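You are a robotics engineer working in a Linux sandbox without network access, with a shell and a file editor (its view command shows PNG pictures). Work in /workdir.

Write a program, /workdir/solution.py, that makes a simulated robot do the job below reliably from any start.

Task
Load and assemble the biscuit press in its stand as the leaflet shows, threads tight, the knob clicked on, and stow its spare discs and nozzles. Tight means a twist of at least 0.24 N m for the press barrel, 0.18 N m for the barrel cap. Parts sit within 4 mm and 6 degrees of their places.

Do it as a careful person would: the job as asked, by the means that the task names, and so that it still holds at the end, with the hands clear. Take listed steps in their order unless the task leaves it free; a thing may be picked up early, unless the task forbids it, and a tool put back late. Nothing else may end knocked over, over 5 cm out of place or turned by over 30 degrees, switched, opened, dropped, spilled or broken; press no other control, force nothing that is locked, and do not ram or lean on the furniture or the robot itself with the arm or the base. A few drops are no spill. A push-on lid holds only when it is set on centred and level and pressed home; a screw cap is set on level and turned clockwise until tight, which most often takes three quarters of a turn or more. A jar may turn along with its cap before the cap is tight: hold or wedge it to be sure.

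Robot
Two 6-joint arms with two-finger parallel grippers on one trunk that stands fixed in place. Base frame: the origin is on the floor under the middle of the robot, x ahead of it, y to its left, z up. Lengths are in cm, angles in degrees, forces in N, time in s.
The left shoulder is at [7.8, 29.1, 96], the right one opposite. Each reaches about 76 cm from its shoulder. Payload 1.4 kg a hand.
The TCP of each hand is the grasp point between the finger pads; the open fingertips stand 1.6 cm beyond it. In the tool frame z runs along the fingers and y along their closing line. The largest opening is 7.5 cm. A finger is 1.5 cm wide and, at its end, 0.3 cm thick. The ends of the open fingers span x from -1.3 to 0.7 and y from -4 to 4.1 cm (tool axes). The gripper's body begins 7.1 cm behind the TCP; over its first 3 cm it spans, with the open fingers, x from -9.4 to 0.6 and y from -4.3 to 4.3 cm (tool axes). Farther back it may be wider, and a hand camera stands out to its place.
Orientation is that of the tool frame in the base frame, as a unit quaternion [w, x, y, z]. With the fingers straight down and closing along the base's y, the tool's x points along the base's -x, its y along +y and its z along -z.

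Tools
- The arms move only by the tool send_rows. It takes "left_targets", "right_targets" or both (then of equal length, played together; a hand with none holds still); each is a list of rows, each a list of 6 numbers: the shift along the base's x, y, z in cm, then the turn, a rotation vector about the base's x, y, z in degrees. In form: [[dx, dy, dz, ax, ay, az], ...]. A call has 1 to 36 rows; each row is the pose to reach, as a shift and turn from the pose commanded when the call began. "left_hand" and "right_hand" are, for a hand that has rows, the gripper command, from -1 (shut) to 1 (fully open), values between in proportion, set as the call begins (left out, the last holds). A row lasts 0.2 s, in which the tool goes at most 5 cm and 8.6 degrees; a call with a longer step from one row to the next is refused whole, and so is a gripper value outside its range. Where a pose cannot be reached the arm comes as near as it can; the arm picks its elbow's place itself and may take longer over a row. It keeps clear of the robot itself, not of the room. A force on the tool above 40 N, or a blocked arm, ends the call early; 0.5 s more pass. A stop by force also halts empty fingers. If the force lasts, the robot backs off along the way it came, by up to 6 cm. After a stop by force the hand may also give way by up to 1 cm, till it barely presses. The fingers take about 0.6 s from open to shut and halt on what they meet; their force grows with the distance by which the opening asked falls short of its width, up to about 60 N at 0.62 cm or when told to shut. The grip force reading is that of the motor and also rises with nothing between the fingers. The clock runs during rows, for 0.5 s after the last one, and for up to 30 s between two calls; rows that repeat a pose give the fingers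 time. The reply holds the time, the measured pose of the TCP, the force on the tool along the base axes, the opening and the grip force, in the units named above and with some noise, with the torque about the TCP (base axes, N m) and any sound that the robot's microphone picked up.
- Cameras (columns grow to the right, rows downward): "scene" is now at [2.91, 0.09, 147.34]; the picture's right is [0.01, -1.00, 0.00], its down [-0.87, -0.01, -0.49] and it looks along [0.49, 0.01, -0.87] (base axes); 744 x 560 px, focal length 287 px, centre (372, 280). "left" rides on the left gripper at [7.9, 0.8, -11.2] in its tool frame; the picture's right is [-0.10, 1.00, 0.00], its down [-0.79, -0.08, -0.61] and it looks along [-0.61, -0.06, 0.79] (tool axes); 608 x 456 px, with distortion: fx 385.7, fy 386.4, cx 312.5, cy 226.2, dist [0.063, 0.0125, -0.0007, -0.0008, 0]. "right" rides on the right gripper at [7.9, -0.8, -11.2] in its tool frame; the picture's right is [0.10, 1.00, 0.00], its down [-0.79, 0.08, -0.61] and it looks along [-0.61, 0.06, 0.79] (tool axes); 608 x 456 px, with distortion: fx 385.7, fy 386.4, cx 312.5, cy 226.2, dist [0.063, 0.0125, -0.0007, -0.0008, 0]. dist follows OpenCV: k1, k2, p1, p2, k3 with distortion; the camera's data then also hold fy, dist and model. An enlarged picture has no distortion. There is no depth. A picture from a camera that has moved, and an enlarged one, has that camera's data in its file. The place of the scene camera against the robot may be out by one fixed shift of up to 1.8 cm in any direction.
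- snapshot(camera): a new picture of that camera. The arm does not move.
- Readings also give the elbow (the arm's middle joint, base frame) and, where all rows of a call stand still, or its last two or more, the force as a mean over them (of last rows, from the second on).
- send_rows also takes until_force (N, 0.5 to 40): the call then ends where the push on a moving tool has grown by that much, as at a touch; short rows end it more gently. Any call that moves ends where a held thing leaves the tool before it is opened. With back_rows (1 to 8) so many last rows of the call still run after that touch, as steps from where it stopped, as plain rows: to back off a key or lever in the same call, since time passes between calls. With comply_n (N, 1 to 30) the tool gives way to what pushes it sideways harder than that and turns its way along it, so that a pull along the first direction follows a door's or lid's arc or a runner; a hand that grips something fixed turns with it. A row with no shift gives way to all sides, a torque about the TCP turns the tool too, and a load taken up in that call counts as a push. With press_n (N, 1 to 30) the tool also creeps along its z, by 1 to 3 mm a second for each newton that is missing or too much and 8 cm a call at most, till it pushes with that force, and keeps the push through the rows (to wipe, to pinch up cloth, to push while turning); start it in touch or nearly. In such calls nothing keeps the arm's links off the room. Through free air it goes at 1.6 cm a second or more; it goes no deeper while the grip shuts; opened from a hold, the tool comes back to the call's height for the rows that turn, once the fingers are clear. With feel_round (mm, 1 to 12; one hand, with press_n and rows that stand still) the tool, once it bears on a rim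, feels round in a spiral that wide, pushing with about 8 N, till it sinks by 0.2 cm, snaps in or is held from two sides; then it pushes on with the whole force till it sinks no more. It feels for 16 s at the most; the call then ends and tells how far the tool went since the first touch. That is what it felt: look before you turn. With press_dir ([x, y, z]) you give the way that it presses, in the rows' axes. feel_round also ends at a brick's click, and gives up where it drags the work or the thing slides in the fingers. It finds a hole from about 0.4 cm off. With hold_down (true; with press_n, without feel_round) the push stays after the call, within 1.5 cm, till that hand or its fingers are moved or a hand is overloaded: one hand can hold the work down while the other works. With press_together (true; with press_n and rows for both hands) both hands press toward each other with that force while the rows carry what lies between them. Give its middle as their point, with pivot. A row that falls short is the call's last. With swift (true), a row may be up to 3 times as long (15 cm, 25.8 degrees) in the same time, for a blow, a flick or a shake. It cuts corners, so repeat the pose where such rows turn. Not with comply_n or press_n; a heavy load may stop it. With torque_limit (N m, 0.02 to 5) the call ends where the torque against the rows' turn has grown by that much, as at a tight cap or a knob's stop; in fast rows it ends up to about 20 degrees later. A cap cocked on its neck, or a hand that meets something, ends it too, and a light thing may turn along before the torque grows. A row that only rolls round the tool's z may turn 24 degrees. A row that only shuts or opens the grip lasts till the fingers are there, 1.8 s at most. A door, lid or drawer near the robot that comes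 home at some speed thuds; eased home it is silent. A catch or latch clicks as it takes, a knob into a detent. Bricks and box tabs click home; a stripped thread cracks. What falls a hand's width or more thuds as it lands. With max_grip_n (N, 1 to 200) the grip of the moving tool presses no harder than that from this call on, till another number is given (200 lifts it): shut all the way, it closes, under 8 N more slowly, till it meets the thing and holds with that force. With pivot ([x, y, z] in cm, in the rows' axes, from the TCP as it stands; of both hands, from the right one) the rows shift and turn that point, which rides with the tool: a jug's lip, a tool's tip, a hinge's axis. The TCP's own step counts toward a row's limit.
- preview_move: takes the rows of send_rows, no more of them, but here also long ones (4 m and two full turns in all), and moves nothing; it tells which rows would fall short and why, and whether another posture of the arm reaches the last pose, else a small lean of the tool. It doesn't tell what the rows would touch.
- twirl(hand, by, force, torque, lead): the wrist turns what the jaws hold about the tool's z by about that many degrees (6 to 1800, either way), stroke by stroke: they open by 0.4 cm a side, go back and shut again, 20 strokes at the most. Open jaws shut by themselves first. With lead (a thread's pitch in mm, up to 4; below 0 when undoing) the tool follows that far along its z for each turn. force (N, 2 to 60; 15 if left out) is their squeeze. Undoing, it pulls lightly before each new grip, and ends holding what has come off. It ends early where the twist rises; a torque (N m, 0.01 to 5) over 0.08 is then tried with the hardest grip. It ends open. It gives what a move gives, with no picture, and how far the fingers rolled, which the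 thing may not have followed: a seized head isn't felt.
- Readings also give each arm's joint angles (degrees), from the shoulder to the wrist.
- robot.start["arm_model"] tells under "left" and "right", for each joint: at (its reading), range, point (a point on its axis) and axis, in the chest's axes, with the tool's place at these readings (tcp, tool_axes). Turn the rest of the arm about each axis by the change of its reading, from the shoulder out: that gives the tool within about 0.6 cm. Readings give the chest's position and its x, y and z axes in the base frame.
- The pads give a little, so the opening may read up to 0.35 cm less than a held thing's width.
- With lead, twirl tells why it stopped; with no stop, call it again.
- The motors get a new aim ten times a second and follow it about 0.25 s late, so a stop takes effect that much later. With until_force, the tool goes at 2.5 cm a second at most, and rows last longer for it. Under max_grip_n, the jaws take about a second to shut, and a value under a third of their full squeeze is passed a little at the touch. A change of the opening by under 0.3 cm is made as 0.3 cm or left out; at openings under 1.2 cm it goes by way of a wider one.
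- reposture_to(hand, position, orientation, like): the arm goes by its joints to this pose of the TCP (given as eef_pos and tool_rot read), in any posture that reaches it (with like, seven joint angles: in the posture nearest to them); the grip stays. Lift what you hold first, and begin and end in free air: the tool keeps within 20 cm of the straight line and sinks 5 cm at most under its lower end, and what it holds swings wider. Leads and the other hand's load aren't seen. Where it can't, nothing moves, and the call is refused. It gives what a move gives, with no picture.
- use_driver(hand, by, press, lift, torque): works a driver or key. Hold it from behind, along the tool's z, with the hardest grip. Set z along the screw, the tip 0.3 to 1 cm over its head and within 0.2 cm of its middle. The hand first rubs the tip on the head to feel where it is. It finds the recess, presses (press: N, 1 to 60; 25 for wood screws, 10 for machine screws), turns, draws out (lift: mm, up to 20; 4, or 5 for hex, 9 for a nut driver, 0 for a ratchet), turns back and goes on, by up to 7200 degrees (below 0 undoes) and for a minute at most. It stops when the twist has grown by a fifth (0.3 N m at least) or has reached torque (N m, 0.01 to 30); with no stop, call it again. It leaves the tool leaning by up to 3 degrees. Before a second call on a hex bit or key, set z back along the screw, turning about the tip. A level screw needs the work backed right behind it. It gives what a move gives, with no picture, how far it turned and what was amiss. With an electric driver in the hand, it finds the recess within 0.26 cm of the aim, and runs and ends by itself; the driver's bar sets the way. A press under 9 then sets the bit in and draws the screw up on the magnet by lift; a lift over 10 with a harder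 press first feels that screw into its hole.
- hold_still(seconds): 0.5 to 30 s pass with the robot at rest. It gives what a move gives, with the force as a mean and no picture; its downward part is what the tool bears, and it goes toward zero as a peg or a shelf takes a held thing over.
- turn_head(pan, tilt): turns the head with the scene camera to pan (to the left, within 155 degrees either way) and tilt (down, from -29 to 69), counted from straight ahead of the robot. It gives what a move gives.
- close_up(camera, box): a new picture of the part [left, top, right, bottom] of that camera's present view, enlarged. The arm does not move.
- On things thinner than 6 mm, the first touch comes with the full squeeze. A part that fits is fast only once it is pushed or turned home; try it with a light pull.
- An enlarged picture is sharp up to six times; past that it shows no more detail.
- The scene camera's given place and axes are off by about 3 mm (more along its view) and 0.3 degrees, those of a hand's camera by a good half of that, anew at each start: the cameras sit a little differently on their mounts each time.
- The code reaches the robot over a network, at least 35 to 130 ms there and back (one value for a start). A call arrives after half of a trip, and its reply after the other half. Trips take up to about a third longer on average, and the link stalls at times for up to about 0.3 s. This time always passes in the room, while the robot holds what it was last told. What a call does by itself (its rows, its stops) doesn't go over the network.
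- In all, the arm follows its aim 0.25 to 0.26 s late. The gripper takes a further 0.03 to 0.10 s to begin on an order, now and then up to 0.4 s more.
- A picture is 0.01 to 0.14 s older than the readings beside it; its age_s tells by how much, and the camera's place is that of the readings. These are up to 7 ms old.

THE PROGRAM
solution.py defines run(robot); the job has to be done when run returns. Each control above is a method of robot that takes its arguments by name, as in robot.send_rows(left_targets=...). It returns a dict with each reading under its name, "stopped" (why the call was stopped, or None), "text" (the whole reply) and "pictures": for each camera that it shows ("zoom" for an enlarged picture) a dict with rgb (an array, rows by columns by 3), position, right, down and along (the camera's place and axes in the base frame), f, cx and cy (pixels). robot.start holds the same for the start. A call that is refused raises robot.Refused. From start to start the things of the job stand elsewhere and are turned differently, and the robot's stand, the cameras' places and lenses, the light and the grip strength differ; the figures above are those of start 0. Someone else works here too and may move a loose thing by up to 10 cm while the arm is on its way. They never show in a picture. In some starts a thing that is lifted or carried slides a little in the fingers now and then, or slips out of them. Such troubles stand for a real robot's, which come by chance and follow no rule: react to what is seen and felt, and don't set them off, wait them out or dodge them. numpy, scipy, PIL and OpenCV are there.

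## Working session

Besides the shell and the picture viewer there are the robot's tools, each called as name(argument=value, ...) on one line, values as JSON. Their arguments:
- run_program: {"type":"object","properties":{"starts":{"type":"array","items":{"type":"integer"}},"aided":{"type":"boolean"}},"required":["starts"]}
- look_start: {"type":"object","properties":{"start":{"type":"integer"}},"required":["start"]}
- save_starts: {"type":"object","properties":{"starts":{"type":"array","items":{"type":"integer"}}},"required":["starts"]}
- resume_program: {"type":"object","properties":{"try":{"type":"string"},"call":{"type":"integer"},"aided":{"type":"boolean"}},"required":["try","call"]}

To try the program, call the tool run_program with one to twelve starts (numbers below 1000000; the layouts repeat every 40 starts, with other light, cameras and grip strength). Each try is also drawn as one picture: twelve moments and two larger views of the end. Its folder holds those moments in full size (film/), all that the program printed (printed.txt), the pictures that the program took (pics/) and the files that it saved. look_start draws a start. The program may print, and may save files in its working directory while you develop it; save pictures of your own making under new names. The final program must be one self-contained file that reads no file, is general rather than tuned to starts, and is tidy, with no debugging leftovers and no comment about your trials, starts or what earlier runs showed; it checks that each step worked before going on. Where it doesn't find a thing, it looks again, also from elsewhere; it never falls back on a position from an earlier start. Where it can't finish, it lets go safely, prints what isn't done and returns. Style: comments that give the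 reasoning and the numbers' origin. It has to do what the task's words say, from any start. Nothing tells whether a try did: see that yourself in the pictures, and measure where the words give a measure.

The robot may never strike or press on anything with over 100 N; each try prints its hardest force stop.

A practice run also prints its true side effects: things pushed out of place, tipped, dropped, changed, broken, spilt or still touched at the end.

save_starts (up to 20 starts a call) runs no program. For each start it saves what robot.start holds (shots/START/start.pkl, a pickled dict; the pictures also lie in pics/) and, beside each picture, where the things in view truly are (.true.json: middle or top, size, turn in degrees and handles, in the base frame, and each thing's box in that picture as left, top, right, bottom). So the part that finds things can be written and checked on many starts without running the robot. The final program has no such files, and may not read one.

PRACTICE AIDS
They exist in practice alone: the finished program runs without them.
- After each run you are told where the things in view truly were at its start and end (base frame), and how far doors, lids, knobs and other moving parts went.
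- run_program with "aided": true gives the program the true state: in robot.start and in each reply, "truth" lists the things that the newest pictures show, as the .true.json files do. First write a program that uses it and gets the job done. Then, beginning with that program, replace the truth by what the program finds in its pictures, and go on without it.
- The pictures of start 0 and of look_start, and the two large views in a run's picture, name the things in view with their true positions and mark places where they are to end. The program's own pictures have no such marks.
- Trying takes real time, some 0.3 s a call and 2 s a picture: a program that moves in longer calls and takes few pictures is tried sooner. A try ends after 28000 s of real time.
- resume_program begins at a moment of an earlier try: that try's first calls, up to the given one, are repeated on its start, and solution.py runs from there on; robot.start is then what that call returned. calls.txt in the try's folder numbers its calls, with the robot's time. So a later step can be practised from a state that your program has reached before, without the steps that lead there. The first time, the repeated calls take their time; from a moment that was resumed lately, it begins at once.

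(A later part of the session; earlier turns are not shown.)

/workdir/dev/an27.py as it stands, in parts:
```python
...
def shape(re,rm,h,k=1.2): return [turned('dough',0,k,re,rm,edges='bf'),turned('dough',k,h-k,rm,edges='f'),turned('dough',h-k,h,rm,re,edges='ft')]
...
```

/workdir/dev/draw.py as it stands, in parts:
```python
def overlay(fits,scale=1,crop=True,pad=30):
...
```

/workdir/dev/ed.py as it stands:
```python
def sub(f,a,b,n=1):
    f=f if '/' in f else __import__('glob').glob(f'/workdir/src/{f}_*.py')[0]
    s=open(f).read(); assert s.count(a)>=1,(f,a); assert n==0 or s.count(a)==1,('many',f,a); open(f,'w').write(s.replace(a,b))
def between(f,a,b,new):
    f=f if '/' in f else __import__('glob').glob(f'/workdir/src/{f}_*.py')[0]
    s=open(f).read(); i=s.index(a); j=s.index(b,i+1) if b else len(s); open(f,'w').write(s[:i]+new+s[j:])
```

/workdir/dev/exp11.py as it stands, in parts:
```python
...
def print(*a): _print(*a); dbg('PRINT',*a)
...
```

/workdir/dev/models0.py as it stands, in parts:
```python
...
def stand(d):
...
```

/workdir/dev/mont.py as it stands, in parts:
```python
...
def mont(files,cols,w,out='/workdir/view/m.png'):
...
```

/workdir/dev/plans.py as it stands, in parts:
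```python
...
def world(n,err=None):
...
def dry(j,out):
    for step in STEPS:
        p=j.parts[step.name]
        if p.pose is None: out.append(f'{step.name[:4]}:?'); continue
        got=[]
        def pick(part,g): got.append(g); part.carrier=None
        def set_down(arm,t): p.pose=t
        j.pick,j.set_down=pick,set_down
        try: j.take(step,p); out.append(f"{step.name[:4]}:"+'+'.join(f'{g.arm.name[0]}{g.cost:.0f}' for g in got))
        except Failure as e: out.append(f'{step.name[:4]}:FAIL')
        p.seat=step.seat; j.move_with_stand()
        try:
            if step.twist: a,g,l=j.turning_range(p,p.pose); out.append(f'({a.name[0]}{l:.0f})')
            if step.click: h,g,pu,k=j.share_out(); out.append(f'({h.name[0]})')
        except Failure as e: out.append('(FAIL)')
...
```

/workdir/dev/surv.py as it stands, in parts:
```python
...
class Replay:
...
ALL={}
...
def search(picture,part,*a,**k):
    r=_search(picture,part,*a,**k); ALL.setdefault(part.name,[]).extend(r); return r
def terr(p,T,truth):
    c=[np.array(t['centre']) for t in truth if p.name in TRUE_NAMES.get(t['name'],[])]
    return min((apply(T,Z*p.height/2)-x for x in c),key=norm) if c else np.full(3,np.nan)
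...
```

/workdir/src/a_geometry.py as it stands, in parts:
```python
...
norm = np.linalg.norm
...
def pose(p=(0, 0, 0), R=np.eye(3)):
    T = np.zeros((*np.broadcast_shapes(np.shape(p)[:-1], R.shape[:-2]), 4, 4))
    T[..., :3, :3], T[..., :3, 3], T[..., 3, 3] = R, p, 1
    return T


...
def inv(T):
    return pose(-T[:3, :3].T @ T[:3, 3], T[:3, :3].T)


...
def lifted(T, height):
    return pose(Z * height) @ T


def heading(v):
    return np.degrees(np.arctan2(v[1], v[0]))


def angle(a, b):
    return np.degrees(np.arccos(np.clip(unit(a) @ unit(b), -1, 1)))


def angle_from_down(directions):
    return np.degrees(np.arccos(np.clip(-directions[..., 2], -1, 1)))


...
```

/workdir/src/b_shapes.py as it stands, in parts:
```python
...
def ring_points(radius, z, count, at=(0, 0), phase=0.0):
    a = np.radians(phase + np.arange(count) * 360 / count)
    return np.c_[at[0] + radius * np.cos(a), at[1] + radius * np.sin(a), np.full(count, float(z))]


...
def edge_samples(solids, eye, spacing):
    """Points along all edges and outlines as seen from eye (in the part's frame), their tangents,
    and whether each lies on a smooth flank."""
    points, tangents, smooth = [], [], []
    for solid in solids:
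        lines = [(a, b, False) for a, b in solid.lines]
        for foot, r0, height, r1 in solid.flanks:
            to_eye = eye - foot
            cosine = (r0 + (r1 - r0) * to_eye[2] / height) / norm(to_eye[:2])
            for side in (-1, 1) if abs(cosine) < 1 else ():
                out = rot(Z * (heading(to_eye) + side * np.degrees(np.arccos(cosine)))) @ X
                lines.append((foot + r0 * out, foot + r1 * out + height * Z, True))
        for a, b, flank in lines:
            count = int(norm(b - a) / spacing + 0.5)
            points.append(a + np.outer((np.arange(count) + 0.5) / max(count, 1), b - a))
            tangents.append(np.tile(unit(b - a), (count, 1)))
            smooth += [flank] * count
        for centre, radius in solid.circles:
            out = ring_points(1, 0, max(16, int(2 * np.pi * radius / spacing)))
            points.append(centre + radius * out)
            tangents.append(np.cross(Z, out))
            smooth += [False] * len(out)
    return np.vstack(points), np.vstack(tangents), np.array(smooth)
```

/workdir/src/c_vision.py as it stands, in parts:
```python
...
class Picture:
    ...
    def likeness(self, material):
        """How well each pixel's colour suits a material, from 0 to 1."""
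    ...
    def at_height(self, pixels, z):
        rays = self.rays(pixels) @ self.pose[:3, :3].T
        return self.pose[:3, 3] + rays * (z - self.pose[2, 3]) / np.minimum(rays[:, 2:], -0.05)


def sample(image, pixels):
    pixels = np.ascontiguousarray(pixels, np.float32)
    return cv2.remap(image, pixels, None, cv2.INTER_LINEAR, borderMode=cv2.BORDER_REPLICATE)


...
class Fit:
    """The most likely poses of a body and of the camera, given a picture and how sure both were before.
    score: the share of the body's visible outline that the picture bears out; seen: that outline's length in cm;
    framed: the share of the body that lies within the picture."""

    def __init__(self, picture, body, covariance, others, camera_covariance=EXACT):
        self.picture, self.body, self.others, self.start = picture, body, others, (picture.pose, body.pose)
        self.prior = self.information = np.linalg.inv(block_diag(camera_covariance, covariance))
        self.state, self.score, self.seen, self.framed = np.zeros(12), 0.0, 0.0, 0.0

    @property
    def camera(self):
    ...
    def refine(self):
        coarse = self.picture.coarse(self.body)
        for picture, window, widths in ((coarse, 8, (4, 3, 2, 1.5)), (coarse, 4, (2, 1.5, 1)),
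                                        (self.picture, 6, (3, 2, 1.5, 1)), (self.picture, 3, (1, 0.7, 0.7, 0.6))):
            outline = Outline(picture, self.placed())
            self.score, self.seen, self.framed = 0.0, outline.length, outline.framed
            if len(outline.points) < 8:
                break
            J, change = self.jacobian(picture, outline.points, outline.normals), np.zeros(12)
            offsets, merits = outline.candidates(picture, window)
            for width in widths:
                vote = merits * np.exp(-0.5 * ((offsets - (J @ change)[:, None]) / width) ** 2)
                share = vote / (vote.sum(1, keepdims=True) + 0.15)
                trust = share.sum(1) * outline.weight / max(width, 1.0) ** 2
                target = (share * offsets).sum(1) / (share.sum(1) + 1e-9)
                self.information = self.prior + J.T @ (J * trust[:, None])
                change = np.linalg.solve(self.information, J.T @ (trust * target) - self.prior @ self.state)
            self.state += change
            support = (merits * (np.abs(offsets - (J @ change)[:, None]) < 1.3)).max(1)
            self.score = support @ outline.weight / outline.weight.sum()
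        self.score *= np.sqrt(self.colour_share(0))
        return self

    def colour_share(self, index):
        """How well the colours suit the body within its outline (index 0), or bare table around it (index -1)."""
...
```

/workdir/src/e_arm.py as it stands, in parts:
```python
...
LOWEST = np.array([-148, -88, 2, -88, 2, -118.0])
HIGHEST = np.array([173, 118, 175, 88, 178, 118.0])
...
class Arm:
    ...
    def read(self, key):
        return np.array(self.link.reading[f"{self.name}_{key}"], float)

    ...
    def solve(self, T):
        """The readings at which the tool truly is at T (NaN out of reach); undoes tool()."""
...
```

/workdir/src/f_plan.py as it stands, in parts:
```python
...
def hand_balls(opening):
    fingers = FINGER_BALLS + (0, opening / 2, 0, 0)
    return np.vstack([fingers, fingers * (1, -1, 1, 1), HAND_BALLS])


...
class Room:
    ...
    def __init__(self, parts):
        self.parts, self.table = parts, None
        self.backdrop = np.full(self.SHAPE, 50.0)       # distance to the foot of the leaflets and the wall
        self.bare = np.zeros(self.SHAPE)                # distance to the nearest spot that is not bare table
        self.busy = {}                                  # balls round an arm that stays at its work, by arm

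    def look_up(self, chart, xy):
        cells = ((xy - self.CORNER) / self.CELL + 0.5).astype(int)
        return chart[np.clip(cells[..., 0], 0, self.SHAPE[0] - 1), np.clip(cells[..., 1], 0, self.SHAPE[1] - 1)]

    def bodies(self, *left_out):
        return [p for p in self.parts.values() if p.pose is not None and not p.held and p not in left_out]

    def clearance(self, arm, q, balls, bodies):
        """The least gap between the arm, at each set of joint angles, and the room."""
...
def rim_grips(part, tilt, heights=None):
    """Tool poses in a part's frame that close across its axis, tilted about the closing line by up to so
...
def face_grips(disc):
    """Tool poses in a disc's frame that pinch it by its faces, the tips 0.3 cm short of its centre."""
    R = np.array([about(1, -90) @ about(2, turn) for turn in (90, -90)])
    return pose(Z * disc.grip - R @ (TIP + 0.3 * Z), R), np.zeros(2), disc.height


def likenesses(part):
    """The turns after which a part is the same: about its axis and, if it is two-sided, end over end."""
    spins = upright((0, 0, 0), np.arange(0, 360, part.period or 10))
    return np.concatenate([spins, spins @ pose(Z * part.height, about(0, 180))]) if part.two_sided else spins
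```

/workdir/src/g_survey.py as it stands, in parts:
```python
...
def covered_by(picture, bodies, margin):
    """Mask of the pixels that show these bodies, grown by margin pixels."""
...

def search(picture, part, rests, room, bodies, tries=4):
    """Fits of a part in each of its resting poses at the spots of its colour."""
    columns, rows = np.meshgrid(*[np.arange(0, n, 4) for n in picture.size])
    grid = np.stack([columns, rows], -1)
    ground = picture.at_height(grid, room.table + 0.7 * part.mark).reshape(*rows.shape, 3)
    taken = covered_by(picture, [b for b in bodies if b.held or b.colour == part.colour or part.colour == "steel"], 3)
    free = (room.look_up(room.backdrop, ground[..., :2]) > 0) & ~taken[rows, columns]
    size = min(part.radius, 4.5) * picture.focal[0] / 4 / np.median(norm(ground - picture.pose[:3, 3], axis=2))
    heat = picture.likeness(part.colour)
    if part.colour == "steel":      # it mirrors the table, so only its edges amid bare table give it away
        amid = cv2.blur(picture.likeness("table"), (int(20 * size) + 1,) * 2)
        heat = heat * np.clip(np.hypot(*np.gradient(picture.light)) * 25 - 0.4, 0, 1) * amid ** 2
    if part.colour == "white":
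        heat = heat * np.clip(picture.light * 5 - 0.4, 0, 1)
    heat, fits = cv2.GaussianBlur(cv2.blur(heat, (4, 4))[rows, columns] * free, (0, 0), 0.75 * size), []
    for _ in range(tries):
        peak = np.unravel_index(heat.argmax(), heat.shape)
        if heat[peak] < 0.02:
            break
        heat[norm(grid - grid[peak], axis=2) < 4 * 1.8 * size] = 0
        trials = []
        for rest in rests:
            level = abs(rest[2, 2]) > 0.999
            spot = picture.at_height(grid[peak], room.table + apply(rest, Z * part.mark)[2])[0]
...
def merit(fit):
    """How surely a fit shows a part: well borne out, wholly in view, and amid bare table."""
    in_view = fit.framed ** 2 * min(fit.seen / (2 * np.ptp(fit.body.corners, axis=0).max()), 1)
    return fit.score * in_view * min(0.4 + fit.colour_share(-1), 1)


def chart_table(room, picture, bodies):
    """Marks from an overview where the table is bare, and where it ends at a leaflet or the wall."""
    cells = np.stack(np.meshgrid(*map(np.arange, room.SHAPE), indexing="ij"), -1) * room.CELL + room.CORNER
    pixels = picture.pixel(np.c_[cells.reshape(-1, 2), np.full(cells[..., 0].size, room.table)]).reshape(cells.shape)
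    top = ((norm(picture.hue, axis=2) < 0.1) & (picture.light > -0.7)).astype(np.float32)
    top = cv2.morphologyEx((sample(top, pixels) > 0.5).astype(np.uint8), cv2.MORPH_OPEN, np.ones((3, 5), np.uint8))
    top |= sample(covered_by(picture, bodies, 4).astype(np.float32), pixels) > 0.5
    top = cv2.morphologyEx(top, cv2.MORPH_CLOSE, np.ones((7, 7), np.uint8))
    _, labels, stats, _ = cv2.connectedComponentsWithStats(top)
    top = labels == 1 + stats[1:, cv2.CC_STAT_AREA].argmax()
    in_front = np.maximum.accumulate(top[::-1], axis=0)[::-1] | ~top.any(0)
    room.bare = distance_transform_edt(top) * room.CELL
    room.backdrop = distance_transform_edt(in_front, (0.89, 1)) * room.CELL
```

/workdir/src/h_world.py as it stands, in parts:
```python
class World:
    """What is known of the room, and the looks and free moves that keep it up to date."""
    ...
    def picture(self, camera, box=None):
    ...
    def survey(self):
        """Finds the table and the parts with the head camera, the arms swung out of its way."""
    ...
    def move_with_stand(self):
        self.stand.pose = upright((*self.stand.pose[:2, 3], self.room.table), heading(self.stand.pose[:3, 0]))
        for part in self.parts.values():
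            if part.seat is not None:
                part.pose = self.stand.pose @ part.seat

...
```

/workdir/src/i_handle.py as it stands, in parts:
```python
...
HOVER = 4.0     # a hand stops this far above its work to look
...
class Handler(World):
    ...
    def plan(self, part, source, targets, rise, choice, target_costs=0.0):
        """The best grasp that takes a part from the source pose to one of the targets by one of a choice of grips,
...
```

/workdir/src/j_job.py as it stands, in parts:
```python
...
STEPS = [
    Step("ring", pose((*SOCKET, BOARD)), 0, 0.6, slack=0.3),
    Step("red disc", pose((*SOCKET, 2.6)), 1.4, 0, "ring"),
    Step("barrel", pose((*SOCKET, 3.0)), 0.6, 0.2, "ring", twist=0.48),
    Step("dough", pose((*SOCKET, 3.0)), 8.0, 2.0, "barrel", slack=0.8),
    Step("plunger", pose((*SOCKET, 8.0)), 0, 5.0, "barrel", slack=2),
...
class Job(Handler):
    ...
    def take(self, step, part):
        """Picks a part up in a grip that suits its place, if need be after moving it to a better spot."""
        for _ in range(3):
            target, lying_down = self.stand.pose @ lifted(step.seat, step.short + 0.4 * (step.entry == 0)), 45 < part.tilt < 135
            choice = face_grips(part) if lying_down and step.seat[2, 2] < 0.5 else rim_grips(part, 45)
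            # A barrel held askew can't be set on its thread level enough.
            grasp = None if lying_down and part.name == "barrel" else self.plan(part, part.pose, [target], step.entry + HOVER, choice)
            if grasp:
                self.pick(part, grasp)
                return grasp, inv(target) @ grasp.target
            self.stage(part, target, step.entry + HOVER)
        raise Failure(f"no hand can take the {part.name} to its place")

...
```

```bash
cd /workdir && python3 - <<'E'
exec(open('/workdir/dev/ed.py').read())
sub('g','''    free = (room.look_up(room.backdrop, ground[..., :2]) > 0) & ~taken[rows, columns]
''','''    # What stands right before a leaflet blends with it on the map, hence the 2 cm of grace.
    free = (room.look_up(room.backdrop, ground[..., :2] - (2, 0)) > 0) & (room.look_up(room.beyond, ground[..., :2]) < 4) & ~taken[rows, columns]
''')
sub('g','def search(picture, part, rests, room, bodies, tries=4):','def search(picture, part, rests, room, bodies):')
sub('g','    for _ in range(tries):','    for _ in range(3 if part.radius > 5 else 6):')
sub('g','''    room.bare = distance_transform_edt(top) * room.CELL
''','''    outline = cv2.fillConvexPoly(np.ones(room.SHAPE, np.uint8), cv2.convexHull(cv2.findNonZero(top.astype(np.uint8))), 0)
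    room.bare, room.beyond = distance_transform_edt(top) * room.CELL, distance_transform_edt(outline) * room.CELL
''')
sub('f','''        self.busy = {}  ''','''        self.beyond = np.zeros(self.SHAPE)              # distance beyond the table's edge
        self.busy = {}  ''')
E
(python3 dev/surv.py 0 1 2 3 4 5 6 > /tmp/p0.txt 2>&1 & python3 dev/surv.py 7 8 9 10 11 12 13 > /tmp/p1.txt 2>&1; wait); cat /tmp/p0.txt /tmp/p1.txt
```

```text
0 23s z73.4 st76/26 dr59/27 ri82 ca79 ba65 do66 pl75/30 kn59 fi67/43 se57/43
1 22s z73.8 st80/30 dr60 ri75 ca83 ba64 do61 pl74/29 kn60 fi63/40 se52/40
2 22s z74.2 st69/28 dr-/54 ri79 ca85 ba65 do67 pl76/27 kn59/26 fi55/33 se54/33
3 22s z73.3 st91/28 dr61/31 ri81/26 ca80 ba67 do47 pl!-/32 kn58/33 fi76/39 se72/39
4 21s z73.7 st81/28 dr64/30 ri82 ca84 ba57 do58 pl!-/29 kn47 fi66/40 se63/40
5 21s z73.0 st79 dr57 ri79/26 ca82 ba56 do48 pl73/33 kn51 fi59/30 se48/31
6 21s z72.9 st89/26 dr63/29 ri80 ca84 ba66 do59 pl73 kn54/25 fi71/51 se60/51
7 21s z73.7 st78/27 dr62/25 ri81 ca86 ba72 do67 pl77/39 kn57/28 fi73/40 se71/40
8 21s z73.6 st91/27 dr62/30 ri75 ca79 ba66 do60 pl77/37 kn63/33 fi73/36 se70/36
9 22s z73.6 st86/32 dr59/31 ri78 ca81 ba69 do54 pl76/40 kn56/29 fi65/41 se57/41
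10 22s z72.9 st86/33 dr57/25 ri78 ca80 ba61 do53 pl!-/35 kn58 fi54/36 se52/36
11 22s z73.8 st86/28 dr63/26 ri80 ca83 ba59/33 do57 pl73/31 kn56/26 fi81/41 se66/41
   second nozzle 0.5440804279105008 0.42424242424242425 8.99389645089315 0.9791506288718077 0.9827596418760918
12 21s z73.4 st90/28 dr-/63 ri83/25 ca81 ba69 do71 pl67/33 kn66/33 fi76/33 se!10/33
13 22s z73.3 st91 dr63/27 ri73 ca80 ba62 do65 pl78/34 kn58 fi75/46 se73/46
```

```bash
cd /workdir && cat > /tmp/a.py <<'E'
import sys; sys.argv=['x']
exec(open('/workdir/dev/surv.py').read().split("if __name__")[0])
ims=[]
for n,k,name in ((4,1,'plunger'),(10,2,'plunger'),(3,2,'plunger'),(12,3,'second nozzle'),(6,2,'first nozzle')):
    r=Replay(n); ov=Picture(r.S[0]); p=Picture(r.S[k],ov.table_hue)
    w=p.likeness('white'); t=p.likeness('table')
    if name=='plunger':
        loc=p.light-cv2.GaussianBlur(p.light,(0,0),25)
        hs=[w*np.clip(p.light*5-.4,0,1),w*(1-t),w*np.clip(loc*10,0,1)]
    else:
        amid=cv2.blur(t,(60,60)); e=p.likeness('steel')*np.clip(np.hypot(*np.gradient(p.light))*25-.4,0,1)
        dark=np.clip(cv2.GaussianBlur(p.light,(0,0),8)-cv2.GaussianBlur(p.light,(0,0),2),0,1)
        hs=[e*amid**2*2,e*amid,dark*amid*2]
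    ims+=[np.asarray(r.S[k]['rgb'])]+[np.dstack([np.clip(h*255,0,255).astype(np.uint8)]*3) for h in hs]
mont(ims,4,360)
E
python3 /tmp/a.py
```

```text
(no output)
```

View /workdir/view/m.png

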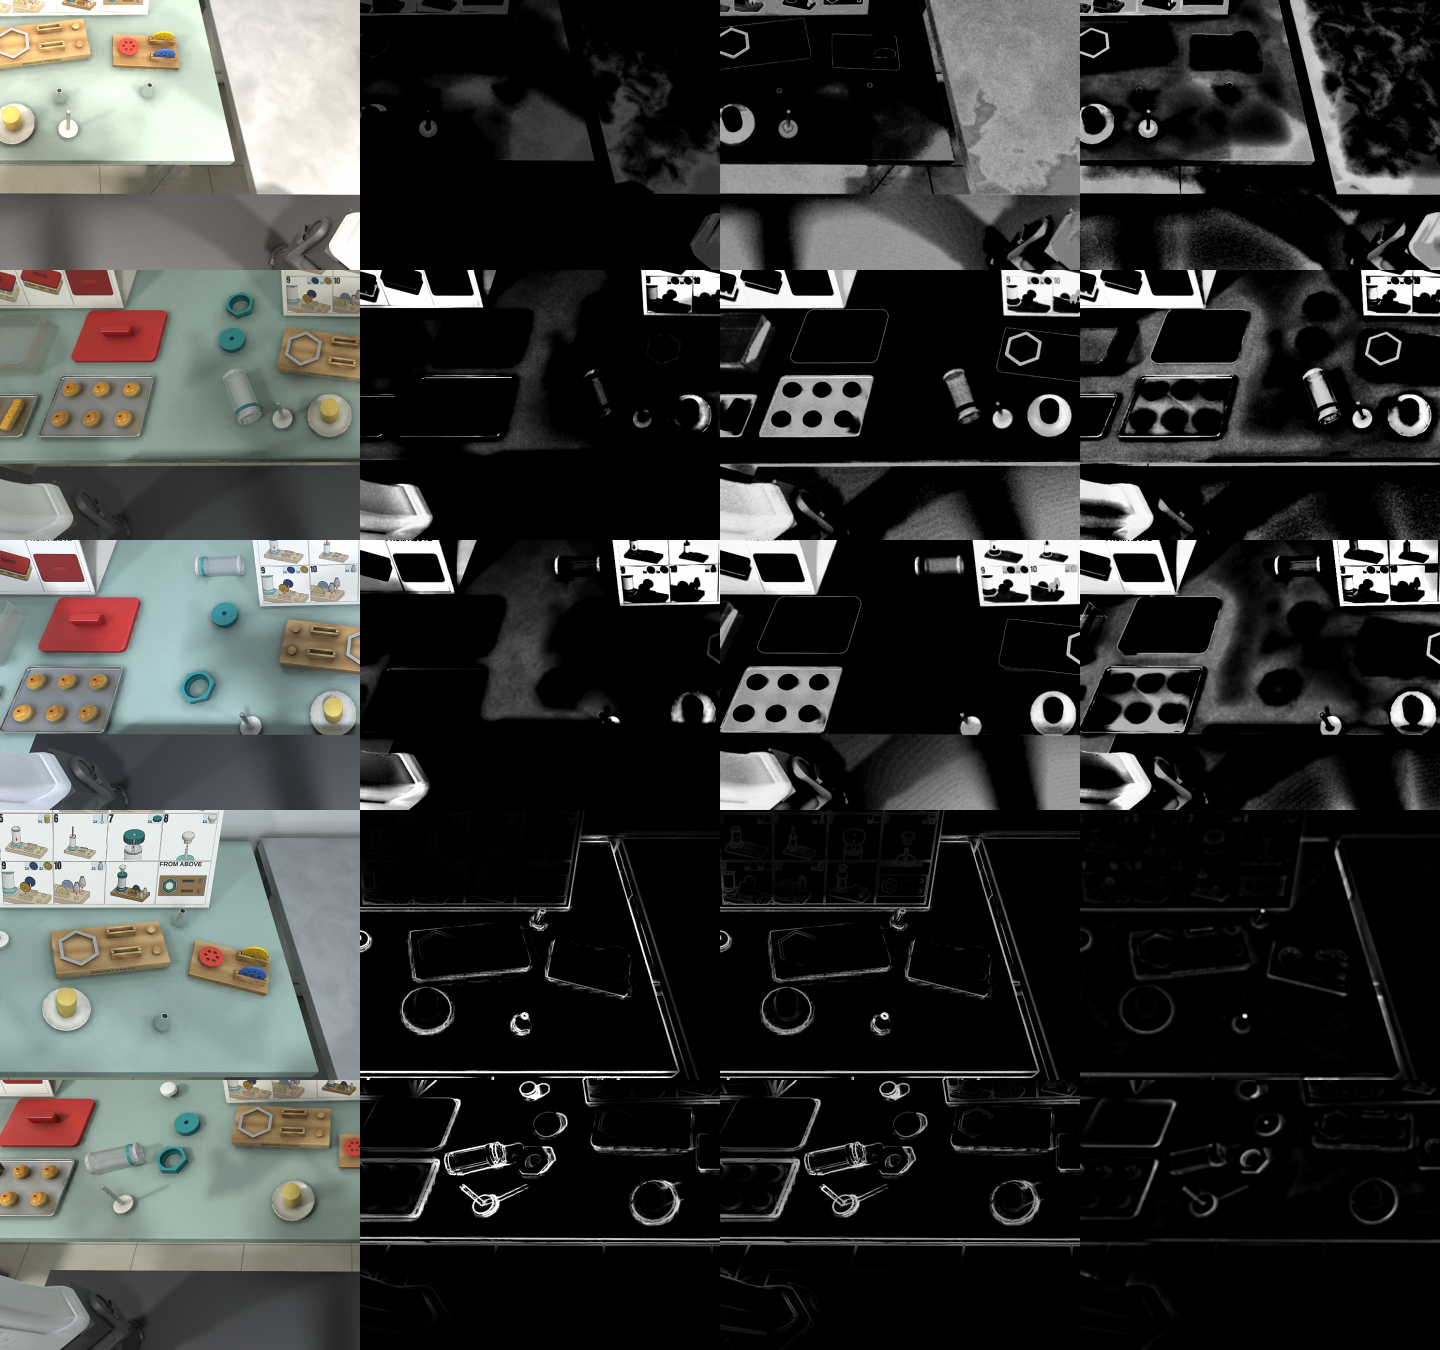

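```bash
cd /workdir && python3 - <<'E'
exec(open('/workdir/dev/ed.py').read())
between('g','def search(','        trials = []','''def blobs(heat, radius):
    """How much a map stands out at each place as a spot of that radius; wide areas and long lines don't."""
    heat = cv2.GaussianBlur(heat, (0, 0), 0.6 * radius)
    grid = np.stack(np.meshgrid(*map(np.arange, heat.shape[::-1])), -1)
    steps = ring_points(2 * radius, 0, 12)[:6, :2]
    return heat - np.max([sample(heat, grid + step) + sample(heat, grid - step) for step in steps], axis=0) / 2


def search(picture, part, rests, room, bodies):
    """Fits of a part in each of its resting poses at the spots of its colour."""
    columns, rows = np.meshgrid(*[np.arange(0, n, 4) for n in picture.size])
    grid = np.stack([columns, rows], -1)
    ground = picture.at_height(grid, room.table + 0.7 * part.mark).reshape(*rows.shape, 3)
    size = min(part.radius, 7) * picture.focal[0] / 4 / np.median(norm(ground - picture.pose[:3, 3], axis=2))
    heat, table = picture.likeness(part.colour), picture.likeness("table")
    if part.colour == "steel":      # it mirrors the table, so only its edges amid bare table give it away
        heat = heat * np.clip(np.hypot(*np.gradient(picture.light)) * 25 - 0.4, 0, 1) * cv2.blur(table, (int(20 * size) + 1,) * 2)
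    if part.colour == "white":      # glare makes the pale table nearly white too
        heat = heat * (1 - table)
    taken = covered_by(picture, [b for b in bodies if b.held or b.colour == part.colour or part.colour in ("steel", "white")], 3)
    heat, fits = blobs(cv2.blur(heat * ~taken, (4, 4))[rows, columns], size), []
    # What stands right before a leaflet blends with it on the map, hence the 3 cm of grace.
    heat *= (room.look_up(room.backdrop, ground[..., :2] - (3, 0)) > 0) & (room.look_up(room.beyond, ground[..., :2]) < 4)
    for _ in range(3 if part.radius > 5 else 5):
        peak = np.unravel_index(heat.argmax(), heat.shape)
        if heat[peak] < 0.015:
            break
        heat[norm(grid - grid[peak], axis=2) < 4 * 1.5 * size] = 0
''')
E
(python3 dev/surv.py 0 1 2 3 4 5 6 > /tmp/p0.txt 2>&1 & python3 dev/surv.py 7 8 9 10 11 12 13 > /tmp/p1.txt 2>&1; wait); cat /tmp/p0.txt /tmp/p1.txt
```

```text
0 17s z73.4 st76 dr58 ri82 ca79 ba66 do66 pl76/31 kn60 fi67/40 se58/40
1 17s z73.8 st80 dr60 ri75 ca83 ba64 do61 pl74/29 kn60 fi62/38 se51/38
2 18s z74.2 st69 dr-/55 ri80 ca85 ba65 do67 pl76/34 kn59 fi64/31 se63/31
3 19s z73.3 st91/28 dr61/27 ri81/26 ca80 ba68 do47 pl55/34 kn58/26 fi77/39 se72/39
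4 19s z73.7 st82 dr63 ri82 ca84 ba57 do57 pl69 kn47 fi66/44 se63/44
5 20s z73.0 st79 dr61 ri80 ca82 ba56 do49 pl73/33 kn51/25 fi59/39 se47/39
6 19s z72.9 st89/26 dr63 ri80 ca84 ba66 do59 pl74/25 kn54/28 fi71/50 se59/50
7 18s z73.7 st78 dr62 ri81 ca86 ba72 do67 pl77/41 kn58 fi73/37 se68/37
8 18s z73.6 st91 dr62 ri75 ca79 ba66 do60 pl77/38 kn63 fi73/41 se70/41
9 18s z73.6 st86/25 dr59 ri77 ca81 ba70 do54 pl78/41 kn56/25 fi65/42 se57/42
10 19s z72.9 st86 dr57 ri78 ca80 ba60 do52 pl64/35 kn58 fi56/33 se54/33
11 19s z73.8 st86 dr63 ri80/26 ca83 ba57 do57 pl73/28 kn56/26 fi81/46 se76/46
12 19s z73.4 st90/27 dr-/63 ri83/26 ca81 ba69 do70 pl67/33 kn66 fi76/48 se73/48
13 21s z73.3 st91 dr63 ri73 ca80 ba64 do65 pl78/34 kn58/26 fi75/44 se72/44
```

```bash
cd /workdir && cat > /tmp/a.py <<'E'
import sys; A=sys.argv[1:]; sys.argv=['x']
exec(open('/workdir/dev/surv.py').read().split("if __name__")[0])
ims=[]
for n in map(int,A):
    r=Replay(n); w=World(r); ALL.clear(); w.survey()
    for k in ('plunger','first nozzle'):
        p=w.parts[k]; good=[f for f in ALL[k] if norm(terr(p,f.pose,r.truth)[:2])<2.6]; bad=[f for f in ALL[k] if f not in good]
        for f in sorted(bad,key=merit)[-1:]+([min(sorted(good,key=merit)[-3:],key=merit)] if k!='plunger' else []):
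            im=overlay([f],4,pad=14); cv2.putText(im,f'{n} {merit(f):.2f} s{f.score:.2f}',(3,22),0,0.7,(255,0,0),2); ims.append(im)
mont(ims,6,220,f'/workdir/view/s{A[0]}.png')
E
(python3 /tmp/a.py 4 5 6 7 & python3 /tmp/a.py 9 11 12 13; wait); python3 -c "
import cv2,numpy as np
cv2.imwrite('/workdir/view/m.png',np.vstack([cv2.imread('/workdir/view/s4.png'),cv2.imread('/workdir/view/s9.png')]))"
```

```text
(no output)
```

View /workdir/view/m.png

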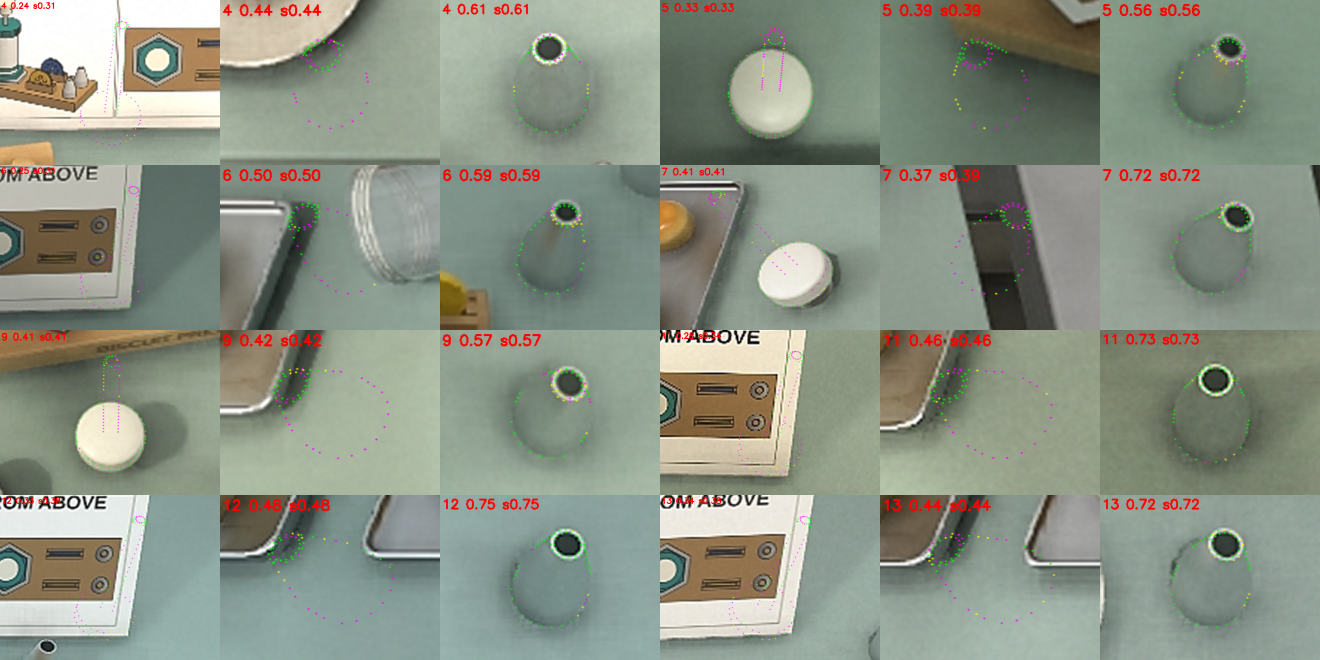

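```bash
cd /workdir && python3 - <<'E'
exec(open('/workdir/dev/ed.py').read())
sub('c','''            self.score = support @ outline.weight / outline.weight.sum()
''','''            self.score = support @ outline.weight / outline.weight.sum()
            centred = outline.pixels - outline.pixels.mean(0)
            halves = np.array_split(np.argsort(centred @ np.linalg.svd(centred, full_matrices=False)[2][0]), 2)
            self.evenness = min(np.average(support[half], weights=outline.weight[half]) for half in halves) / (self.score + 1e-6)
''')
sub('c','''self.state, self.score, self.seen, self.framed = np.zeros(12), 0.0, 0.0, 0.0''','''self.state, self.score, self.evenness, self.seen, self.framed = np.zeros(12), 0.0, 0.0, 0.0, 0.0''')
sub('c','''    score: the share of the body's visible outline that the picture bears out; seen: that outline's length in cm;
    framed: the share of the body that lies within the picture."""''','''    score: the share of the body's visible outline that the picture bears out; evenness: how the outline's worse half
    compares with that; seen: the outline's length in cm; framed: the share of the body that lies within the picture."""''')
sub('g','''    """How surely a fit shows a part: well borne out, wholly in view, and amid bare table."""''','''    """How surely a fit shows a part: borne out from end to end, wholly in view, and amid bare table."""''')
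sub('g','return fit.score * in_view','return fit.score * fit.evenness ** 0.6 * in_view')
E
(python3 dev/surv.py 0 1 2 3 4 5 6 > /tmp/p0.txt 2>&1 & python3 dev/surv.py 7 8 9 10 11 12 13 > /tmp/p1.txt 2>&1; wait); cat /tmp/p0.txt /tmp/p1.txt
```

```text
0 19s z73.4 st76 dr53 ri82 ca79 ba64 do66 pl70 kn59 fi64/35 se56/35
1 19s z73.8 st74 dr49 ri74 ca82 ba62 do61 pl70 kn59 fi62/38 se49/38
2 19s z74.2 st63 dr-/47 ri78 ca84 ba65 do67 pl73/31 kn57 fi64/33 se59/33
3 20s z73.3 st89/27 dr51 ri81/26 ca80 ba64 do47 pl42/30 kn57 fi77/37 se65/37
4 19s z73.7 st76 dr56 ri82 ca84 ba54 do57 pl62 kn47 fi65/36 se60/36
5 20s z73.0 st78 dr55 ri78 ca82 ba48 do48 pl69/26 kn51 fi57/29 se42/29
6 20s z72.9 st89 dr57 ri80 ca83 ba65 do58 pl68 kn51 fi69/35 se58/35
7 20s z73.7 st77 dr53 ri81 ca86 ba72 do67 pl70/39 kn56 fi68/32 se68/32
8 20s z73.6 st90 dr53 ri73 ca78 ba63 do60 pl70/32 kn63 fi71/36 se69/36
9 19s z73.6 st85 dr51 ri76 ca80 ba66 do54 pl73/37 kn56 fi64/38 se53/38
10 20s z72.9 st85 dr48 ri78 ca79 ba60 do51 pl57/30 kn56 fi53/28 se53/28
11 19s z73.8 st83 dr55 ri79/25 ca82 ba51 do57 pl68 kn55/25 fi81/38 se72/38
12 20s z73.4 st90 dr-/56 ri83 ca80 ba68 do69 pl57/28 kn66 fi75/41 se70/41
13 21s z73.3 st89 dr54 ri71 ca80 ba63 do64 pl74/28 kn57 fi75/43 se71/43
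```

```bash
cd /workdir && python3 - <<'E'
exec(open('/workdir/dev/ed.py').read())
sub('b','max(16, int(2 * np.pi * radius / spacing))','max(8, int(2 * np.pi * radius / spacing))')
sub('g','fit.evenness ** 0.6','np.sqrt(min(fit.evenness / 0.8, 1))')
E
(python3 dev/surv.py 0 1 2 3 4 5 6 > /tmp/p0.txt 2>&1 & python3 dev/surv.py 7 8 9 10 11 12 13 > /tmp/p1.txt 2>&1; wait); cat /tmp/p0.txt /tmp/p1.txt
```

```text
0 18s z73.4 st76 dr59 ri82 ca81 ba65 do66 pl76/26 kn60 fi67/36 se58/36
1 18s z73.8 st80 dr56 ri75 ca83 ba65 do61 pl75/27 kn60 fi63/37 se53/37
2 18s z74.2 st70/27 dr-/54 ri80 ca84 ba66 do68 pl77/31 kn59 fi63/32 se61/32
3 20s z73.3 st91/28 dr59/27 ri81/26 ca82 ba67 do47 pl48/32 kn58 fi76/33 se66/33
4 19s z73.7 st82 dr64 ri82 ca84 ba57 do57 pl68 kn47 fi66/34 se64/34
5 19s z73.0 st78/26 dr61 ri79 ca83 ba55 do48 pl73/34 kn51 fi60/35 se46/35
6 19s z72.9 st89 dr63 ri80 ca83 ba66 do59 pl73/28 kn53/26 fi70/31 se62/32
7 19s z73.7 st77 dr61 ri81 ca86 ba72 do67 pl77/41 kn57 fi74/36 se68/36
8 19s z73.6 st91 dr61 ri75 ca81 ba66 do60 pl77/35 kn63/27 fi71/43 se68/43
9 18s z73.6 st88 dr58 ri77 ca81 ba68 do54 pl78/37 kn56/29 fi60/35 se56/35
10 20s z72.9 st87 dr56 ri78/25 ca81 ba61 do53 pl63/33 kn58 fi56/32 se52/32
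11 19s z73.8 st86 dr63 ri80 ca84 ba58 do57 pl72/27 kn56/27 fi81/30 se86/30
12 20s z73.4 st91 dr-/63 ri83 ca82 ba69 do71 pl78/27 kn66 fi73/46 se71/46
13 20s z73.3 st91 dr62 ri73 ca81 ba64 do65 pl79/32 kn58 fi74/39 se74/39
```

```bash
cd /workdir && cat > /tmp/a.py <<'E'
import sys; A=sys.argv[1:]; sys.argv=['x']
exec(open('/workdir/dev/plans.py').read().split("if __name__")[0])
for n,name in ((8,'blue disc'),(3,'blue disc'),(2,'yellow disc')):
    j=world(n)
    for st in STEPS:
        if st.name==name: break
        j.parts[st.name].seat=st.seat
    j.move_with_stand(); p=j.parts[name]; grips,_,w=face_grips(p); al=likenesses(p); others=j.room.bodies(p)
    print(n,'stand',j.stand.pose[:3,3],heading(j.stand.pose[:3,0]),'disc',p.middle)
    for arm in j.arms:
        for what,T,op in (('take',p.pose,2.4),('put',j.stand.pose@st.seat,1.2)):
            tools=((T@al)[:,None]@grips[:1]).reshape(-1,4,4); q=arm.solve(tools); out=[]
            for t,qq in zip(tools,q):
                lean=angle_from_down(t[:3,2])
                if lean>65: continue
                if np.isnan(qq).any(): r='far'
                else:
                    sl=np.minimum(qq-LOWEST,HIGHEST-qq); sl[2]-=22
                    if sl.min()<3: r=f'j{sl.argmin()}'
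                    else:
                        g={b.name[:3]:j.room.clearance(arm,qq[None],hand_balls(op),[b])[0] for b in others}; g0=j.room.clearance(arm,qq[None],hand_balls(op),[])[0]
                        k=min(g,key=g.get); r=(k if g[k]<g0 else 'room')+f'{g[k]:.1f}'
                s=np.sign(t[:3,2]@T[:3,0]); out.append((np.sign(t[:3,0]@T[:3,0]),s*lean,r))
            if any(o[2]!='far' for o in out): print('  ',arm.name,what,' '.join(f"{'+' if c>0 else '-'}{l:.0f}:{r}" for c,l,r in sorted(out) if r!='far'))
E
python3 /tmp/a.py
```

```text
8 stand [45.15 -5.03 73.56] 93.70306364505178 disc [ 39.6  -31.25  76.93]
   left take -60:sta-2.7 +40:j5 +50:j5 +60:j5
   left put --60:j5 --50:j5 --40:j5 --30:j5 --20:j5 --10:j5 --0:j5 -10:j5 -20:j5 +-60:sta0.2 +-50:sta0.3 +-40:sta0.4 +-30:sta0.6 +-20:kno0.4 +-10:plu-1.4 +-0:plu-2.3
   right take --60:room-1.0 --50:dry0.3 --40:dry0.4 --30:dry0.5 --20:dry0.6 --10:dry0.7 --1:dry0.9 -10:dry0.8 -20:dry0.6 -30:dry0.6 -40:dry0.4 -50:j5 -60:j5 +-60:j5 +-50:j5 +-40:dry0.4 +-30:dry0.6 +-20:dry0.6 +-10:dry0.8 +-1:dry0.9 +10:dry0.7 +20:dry0.6 +30:dry0.5 +40:kno-1.6 +50:kno-4.8 +60:plu-5.1
   right put --10:kno-1.9 --0:kno-2.8 -10:kno-1.7 -20:kno-1.2 -30:cap-1.2 -40:kno-3.3 -50:kno-3.9 -60:bar-4.1 +-30:j5 +-20:j5 +-10:j5 +-0:j5 +10:kno-3.9 +20:kno-3.7 +30:bar-3.8 +40:bar-3.6 +50:bar-4.0 +60:bar-3.1
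3 stand [35.31 -0.82 73.31] 83.09127599686006 disc [ 34.33 -28.67  76.66]
   left take -40:dry0.4 -50:sta-0.4 -60:sta-2.4 +20:j5 +30:j5 +40:j5 +50:j5 +60:j5
   left put --60:sta-0.0 --50:sta0.3 --40:sta0.4 --30:sta0.5 --20:j5 --10:j5 --0:j5 -10:j5 -20:j5 -30:j5 -40:j5 -50:j5 +-60:sta0.2 +-50:sta0.3 +-40:sta0.4 +-30:sta0.6 +-20:kno0.4 +-10:plu-1.4 +-0:plu-2.3 +10:kno-3.9 +20:kno-3.7 +30:j3
   right take --60:sec-1.1 --50:sec-0.7 --40:dry0.4 --30:dry0.5 --20:dry0.6 --10:dry0.7 --1:dry0.8 -10:dry0.7 -20:dry0.6 -30:dry0.6 -40:dry0.4 -50:j5 -60:j5 +-60:j5 +-50:j5 +-40:dry0.4 +-30:dry0.6 +-20:dry0.6 +-10:dry0.7 +-1:dry0.8 +10:dry0.7 +20:dry0.6 +30:dry0.5 +40:kno-0.9 +50:kno-4.4 +60:cap-4.7
   right put --20:j3 --10:kno-1.9 --0:kno-2.8 -10:kno-1.7 -20:kno-1.2 -30:cap-1.2 -40:kno-3.3 -50:kno-3.9 -60:bar-4.1 +-30:j5 +-20:j5 +-10:j5 +-0:j5 +10:j5 +20:j5 +30:j5 +40:j5 +50:j5 +60:j5
2 stand [49.04  4.1  74.15] -93.17016559754357 disc [ 59.23 -25.45  77.54]
   left put --0:kno-2.8 -10:kno-1.7 -20:kno-1.2 -30:cap-1.2 -40:kno-3.3 -50:kno-3.9 -60:bar-4.1 +-20:j5 +-10:j5 +-0:j5 +10:kno-3.9 +20:kno-3.7 +30:bar-3.8 +40:bar-3.6 +50:bar-4.0 +60:bar-3.1
   right take --10:j2 --0:j2 +-30:j2 +-20:j2
   right put --60:j5 --50:j5 --40:j5 --30:j5 --20:j5 --10:j5 --0:j5 -10:j5 +-60:sta0.2 +-50:sta0.3 +-40:sta0.4 +-30:sta0.6 +-20:kno0.4 +-10:plu-1.4
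```

```bash
cd /workdir && cat > dev/why.py <<'E'
import sys; A=sys.argv[1:]; sys.argv=['x']
exec(open('/workdir/dev/plans.py').read().split("if __name__")[0])
def why(j,arm,tools,op,others):
    q=arm.solve(tools); out=[]
    for t,qq in zip(tools,q):
        if np.isnan(qq).any(): out.append((-99,'far',t)); continue
        sl=np.minimum(qq-LOWEST,HIGHEST-qq); sl[2]-=22
        if sl.min()<3: out.append((-20+sl.min()/10,f'j{sl.argmin()}:{qq[sl.argmin()]:.0f}',t)); continue
        g={b.name[:3]:j.room.clearance(arm,qq[None],hand_balls(op),[b])[0] for b in others}; g0=j.room.clearance(arm,qq[None],hand_balls(op),[])[0]
        k=min(g,key=g.get); out.append((g[k],(k if g[k]<g0 else 'room')+f'{g[k]:.1f}',t))
    out.sort(key=lambda o:-o[0])
    return ' | '.join(f"{r} lean{angle_from_down(t[:3,2]):.0f}@{heading(t[:3,2]):.0f} cam@{heading(t[:3,0]):.0f}" for _,r,t in out[:5])
if __name__=='__main__':
  for a in A:
    n,name=a.split(':'); j=world(int(n)); p=[x for x in j.parts.values() if x.name.startswith(name)][0]
    for st in STEPS:
        if st.name==p.name: break
        j.parts[st.name].seat=st.seat
    j.move_with_stand(); grips,c,w=rim_grips(p,60); al=likenesses(p); others=j.room.bodies(p); print(n,p.name,p.middle)
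    for arm in j.arms:
        for up in (0,5): print('  ',arm.name,up,why(j,arm,lifted(((p.pose@al)[:,None]@grips[c==0]).reshape(-1,4,4),up),w+2,others))
E
python3 - <<'E'
exec(open('/workdir/dev/ed.py').read())
sub('j','''            choice = face_grips(part) if lying_down and step.seat[2, 2] < 0.5 else rim_grips(part, 45)
            # A barrel held askew can't be set on its thread level enough.
            grasp = None if lying_down and part.name == "barrel" else self.plan(part, part.pose, [target], step.entry + HOVER, choice)
            if grasp:
                self.pick(part, grasp)
                return grasp, inv(target) @ grasp.target
''','''            if step.seat[2, 2] < 0.5:       # the pads square up a disc best by its faces
                choices = [face_grips(part)] * int(lying_down) + [rim_grips(part, 135)]
            else:                           # a barrel that is held askew can't be set on its thread level enough
                choices = [] if lying_down and part.name == "barrel" else [rim_grips(part, 45)]
            for choice in choices:
                grasp = self.plan(part, part.pose, [target], step.entry + HOVER, choice)
                if grasp:
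                    self.pick(part, grasp)
                    return grasp, inv(target) @ grasp.target
''')
sub('/workdir/dev/plans.py',"f'{g.arm.name[0]}{g.cost:.0f}'","f'{g.arm.name[0]}{g.cost:.0f}'+(f'R{angle(g.grip[:3,2],-Z):.0f}' if step.seat[2,2]<.5 and g.width>1 else '')")
E
python3 dev/why.py 5:second 16:second 19:dough 30:knob 22:ring & python3 dev/plans.py 2 3 8 17 20 27 28 32 38; wait
```

```text
2 real l0 r2 l4+l0 (l180) l0 l1 l4 (l180) l1 (l) r1 r1R75 r1 l3 6s
3 real l1 r0 l12+l0 (r180) r0 l2 l1 (r180) l1 (r) r0R90 r0R90 r1 r0 6s
8 real r1 r0 l5+r0 (r180) r0 l4 r3 (r180) r1 (l) r0R90 r1R83 r0 l1 5s
5 second nozzle [ 17.22 -17.84  74.91]
   left 0 dry-0.1 lean37@-160 cam@-160 | dry-0.1 lean37@-150 cam@-150 | dry-0.1 lean37@-140 cam@-140 | dry-1.2 lean45@-140 cam@-140 | dry-1.5 lean45@-150 cam@-150
   left 5 dry0.5 lean52@-160 cam@-160 | dry0.1 lean60@-150 cam@-150 | room-0.1 lean60@-140 cam@-140 | dry-0.3 lean60@-160 cam@-160 | room-0.3 lean52@-150 cam@-150
   right 0 dry-0.1 lean37@-160 cam@-160 | dry-0.1 lean37@-150 cam@-150 | dry-0.1 lean37@-140 cam@-140 | room-0.5 lean45@-130 cam@-130 | dry-1.1 lean38@140 cam@140
   right 5 dry0.5 lean52@-160 cam@-160 | dry0.1 lean52@170 cam@170 | dry0.1 lean52@-180 cam@-180 | dry0.1 lean60@-150 cam@-150 | dry0.1 lean52@-170 cam@-170
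16 second nozzle [ 57.5 -27.4  74.9]
   left 0 far lean60@166 cam@-14 | far lean52@166 cam@-14 | far lean45@166 cam@-14 | far lean38@166 cam@-14 | far lean30@166 cam@-14
   left 5 far lean60@166 cam@-14 | far lean52@166 cam@-14 | far lean45@166 cam@-14 | far lean38@166 cam@-14 | far lean30@166 cam@-14
   right 0 room-1.1 lean45@36 cam@-144 | room-1.4 lean52@26 cam@-154 | room-1.4 lean52@36 cam@-144 | room-1.6 lean52@16 cam@-164 | room-1.6 lean45@26 cam@-154
   right 5 room0.3 lean52@36 cam@-144 | room0.2 lean60@26 cam@-154 | room-0.1 lean52@26 cam@-154 | room-0.1 lean60@36 cam@-144 | room-0.3 lean45@46 cam@-134
19 dough [17.4  -1.2  75.83]
   left 0 room-0.3 lean38@171 cam@171 | room-0.9 lean38@161 cam@161 | sta-1.1 lean45@171 cam@171 | bar-1.4 lean38@-179 cam@-179 | rin-1.6 lean45@-179 cam@-179
   left 5 bar-1.5 lean52@-179 cam@-179 | room-1.7 lean45@-179 cam@-179 | room-1.9 lean45@171 cam@171 | room-2.7 lean45@-159 cam@-159 | bar-2.8 lean45@-169 cam@-169
   right 0 room-0.3 lean38@171 cam@171 | room-0.9 lean38@161 cam@161 | sta-1.1 lean45@141 cam@141 | sta-1.1 lean45@151 cam@151 | sta-1.1 lean45@171 cam@171
   right 5 sta0.3 lean60@161 cam@161 | sta0.3 lean60@171 cam@171 | room-0.2 lean52@171 cam@171 | room-0.8 lean60@151 cam@151 | room-1.0 lean52@161 cam@161
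30 knob [63.1  27.   74.45]
   left 0 room-2.6 lean60@28 cam@-152 | room-2.6 lean52@28 cam@-152 | room-2.6 lean45@28 cam@-152 | room-2.6 lean38@28 cam@-152 | room-2.6 lean60@38 cam@-142
   left 5 room-1.3 lean60@28 cam@-152 | room-1.3 lean60@38 cam@-142 | room-1.6 lean60@18 cam@-162 | room-2.2 lean52@28 cam@-152 | room-2.2 lean52@38 cam@-142
   right 0 far lean60@28 cam@-152 | far lean52@28 cam@-152 | far lean45@28 cam@-152 | far lean38@28 cam@-152 | far lean30@28 cam@-152
   right 5 far lean60@28 cam@-152 | far lean52@28 cam@-152 | far lean45@28 cam@-152 | far lean38@28 cam@-152 | far lean30@28 cam@-152
22 ring [66.8 21.7 73.8]
   left 0 room-4.5 lean60@-18 cam@162 | room-4.5 lean52@-18 cam@162 | room-4.5 lean45@-18 cam@162 | room-4.5 lean60@42 cam@-138 | room-4.5 lean52@42 cam@-138
   left 5 room-3.2 lean60@42 cam@-138 | room-3.6 lean60@-18 cam@162 | room-4.1 lean52@42 cam@-138 | room-4.5 lean52@-18 cam@162 | room-4.5 lean45@-18 cam@162
   right 0 far lean60@162 cam@-18 | far lean52@162 cam@-18 | far lean45@162 cam@-18 | far lean38@162 cam@-18 | far lean30@162 cam@-18
   right 5 far lean60@162 cam@-18 | far lean52@162 cam@-18 | far lean45@162 cam@-18 | far lean38@162 cam@-18 | far lean30@162 cam@-18
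17 [by0 0.35] l0 r2 l5+l5+l0 (l180) l0 l1 l1 (l180) l0 (l) r2R68 r1 r2 r4 8s
20 [by270 0.16] l0 r2 l6+l5+l0 (l180) l0 l1 l1 (l180) l1 (l) r2R68 r1R75 firs:FAIL r1 12s
27 [by0 0.37] l1 r0 l5+r5+r0 (r140) r1 plun:? l2 (r140) r1 (l) r1R83 r1 r0 seco:? 7s
28 [by0 0.13] r3 r0 r7+r0 (r180) r0 r0 l5 (r180) l3 (r) r0R90 r0R83 r0 r1 4s
32 [by0 0.45] l0 r0 l5+l5+l0 (l180) l0 l0 l0 (l180) l0 (r) r0R90 r0R90 r4 r1 9s
38 [by90 0.13] r2 r1 r9+r2 (r100) r2 l3 l4 (r100) l7 (FAIL) r2R68 r1R75 r6 r1 3s
```

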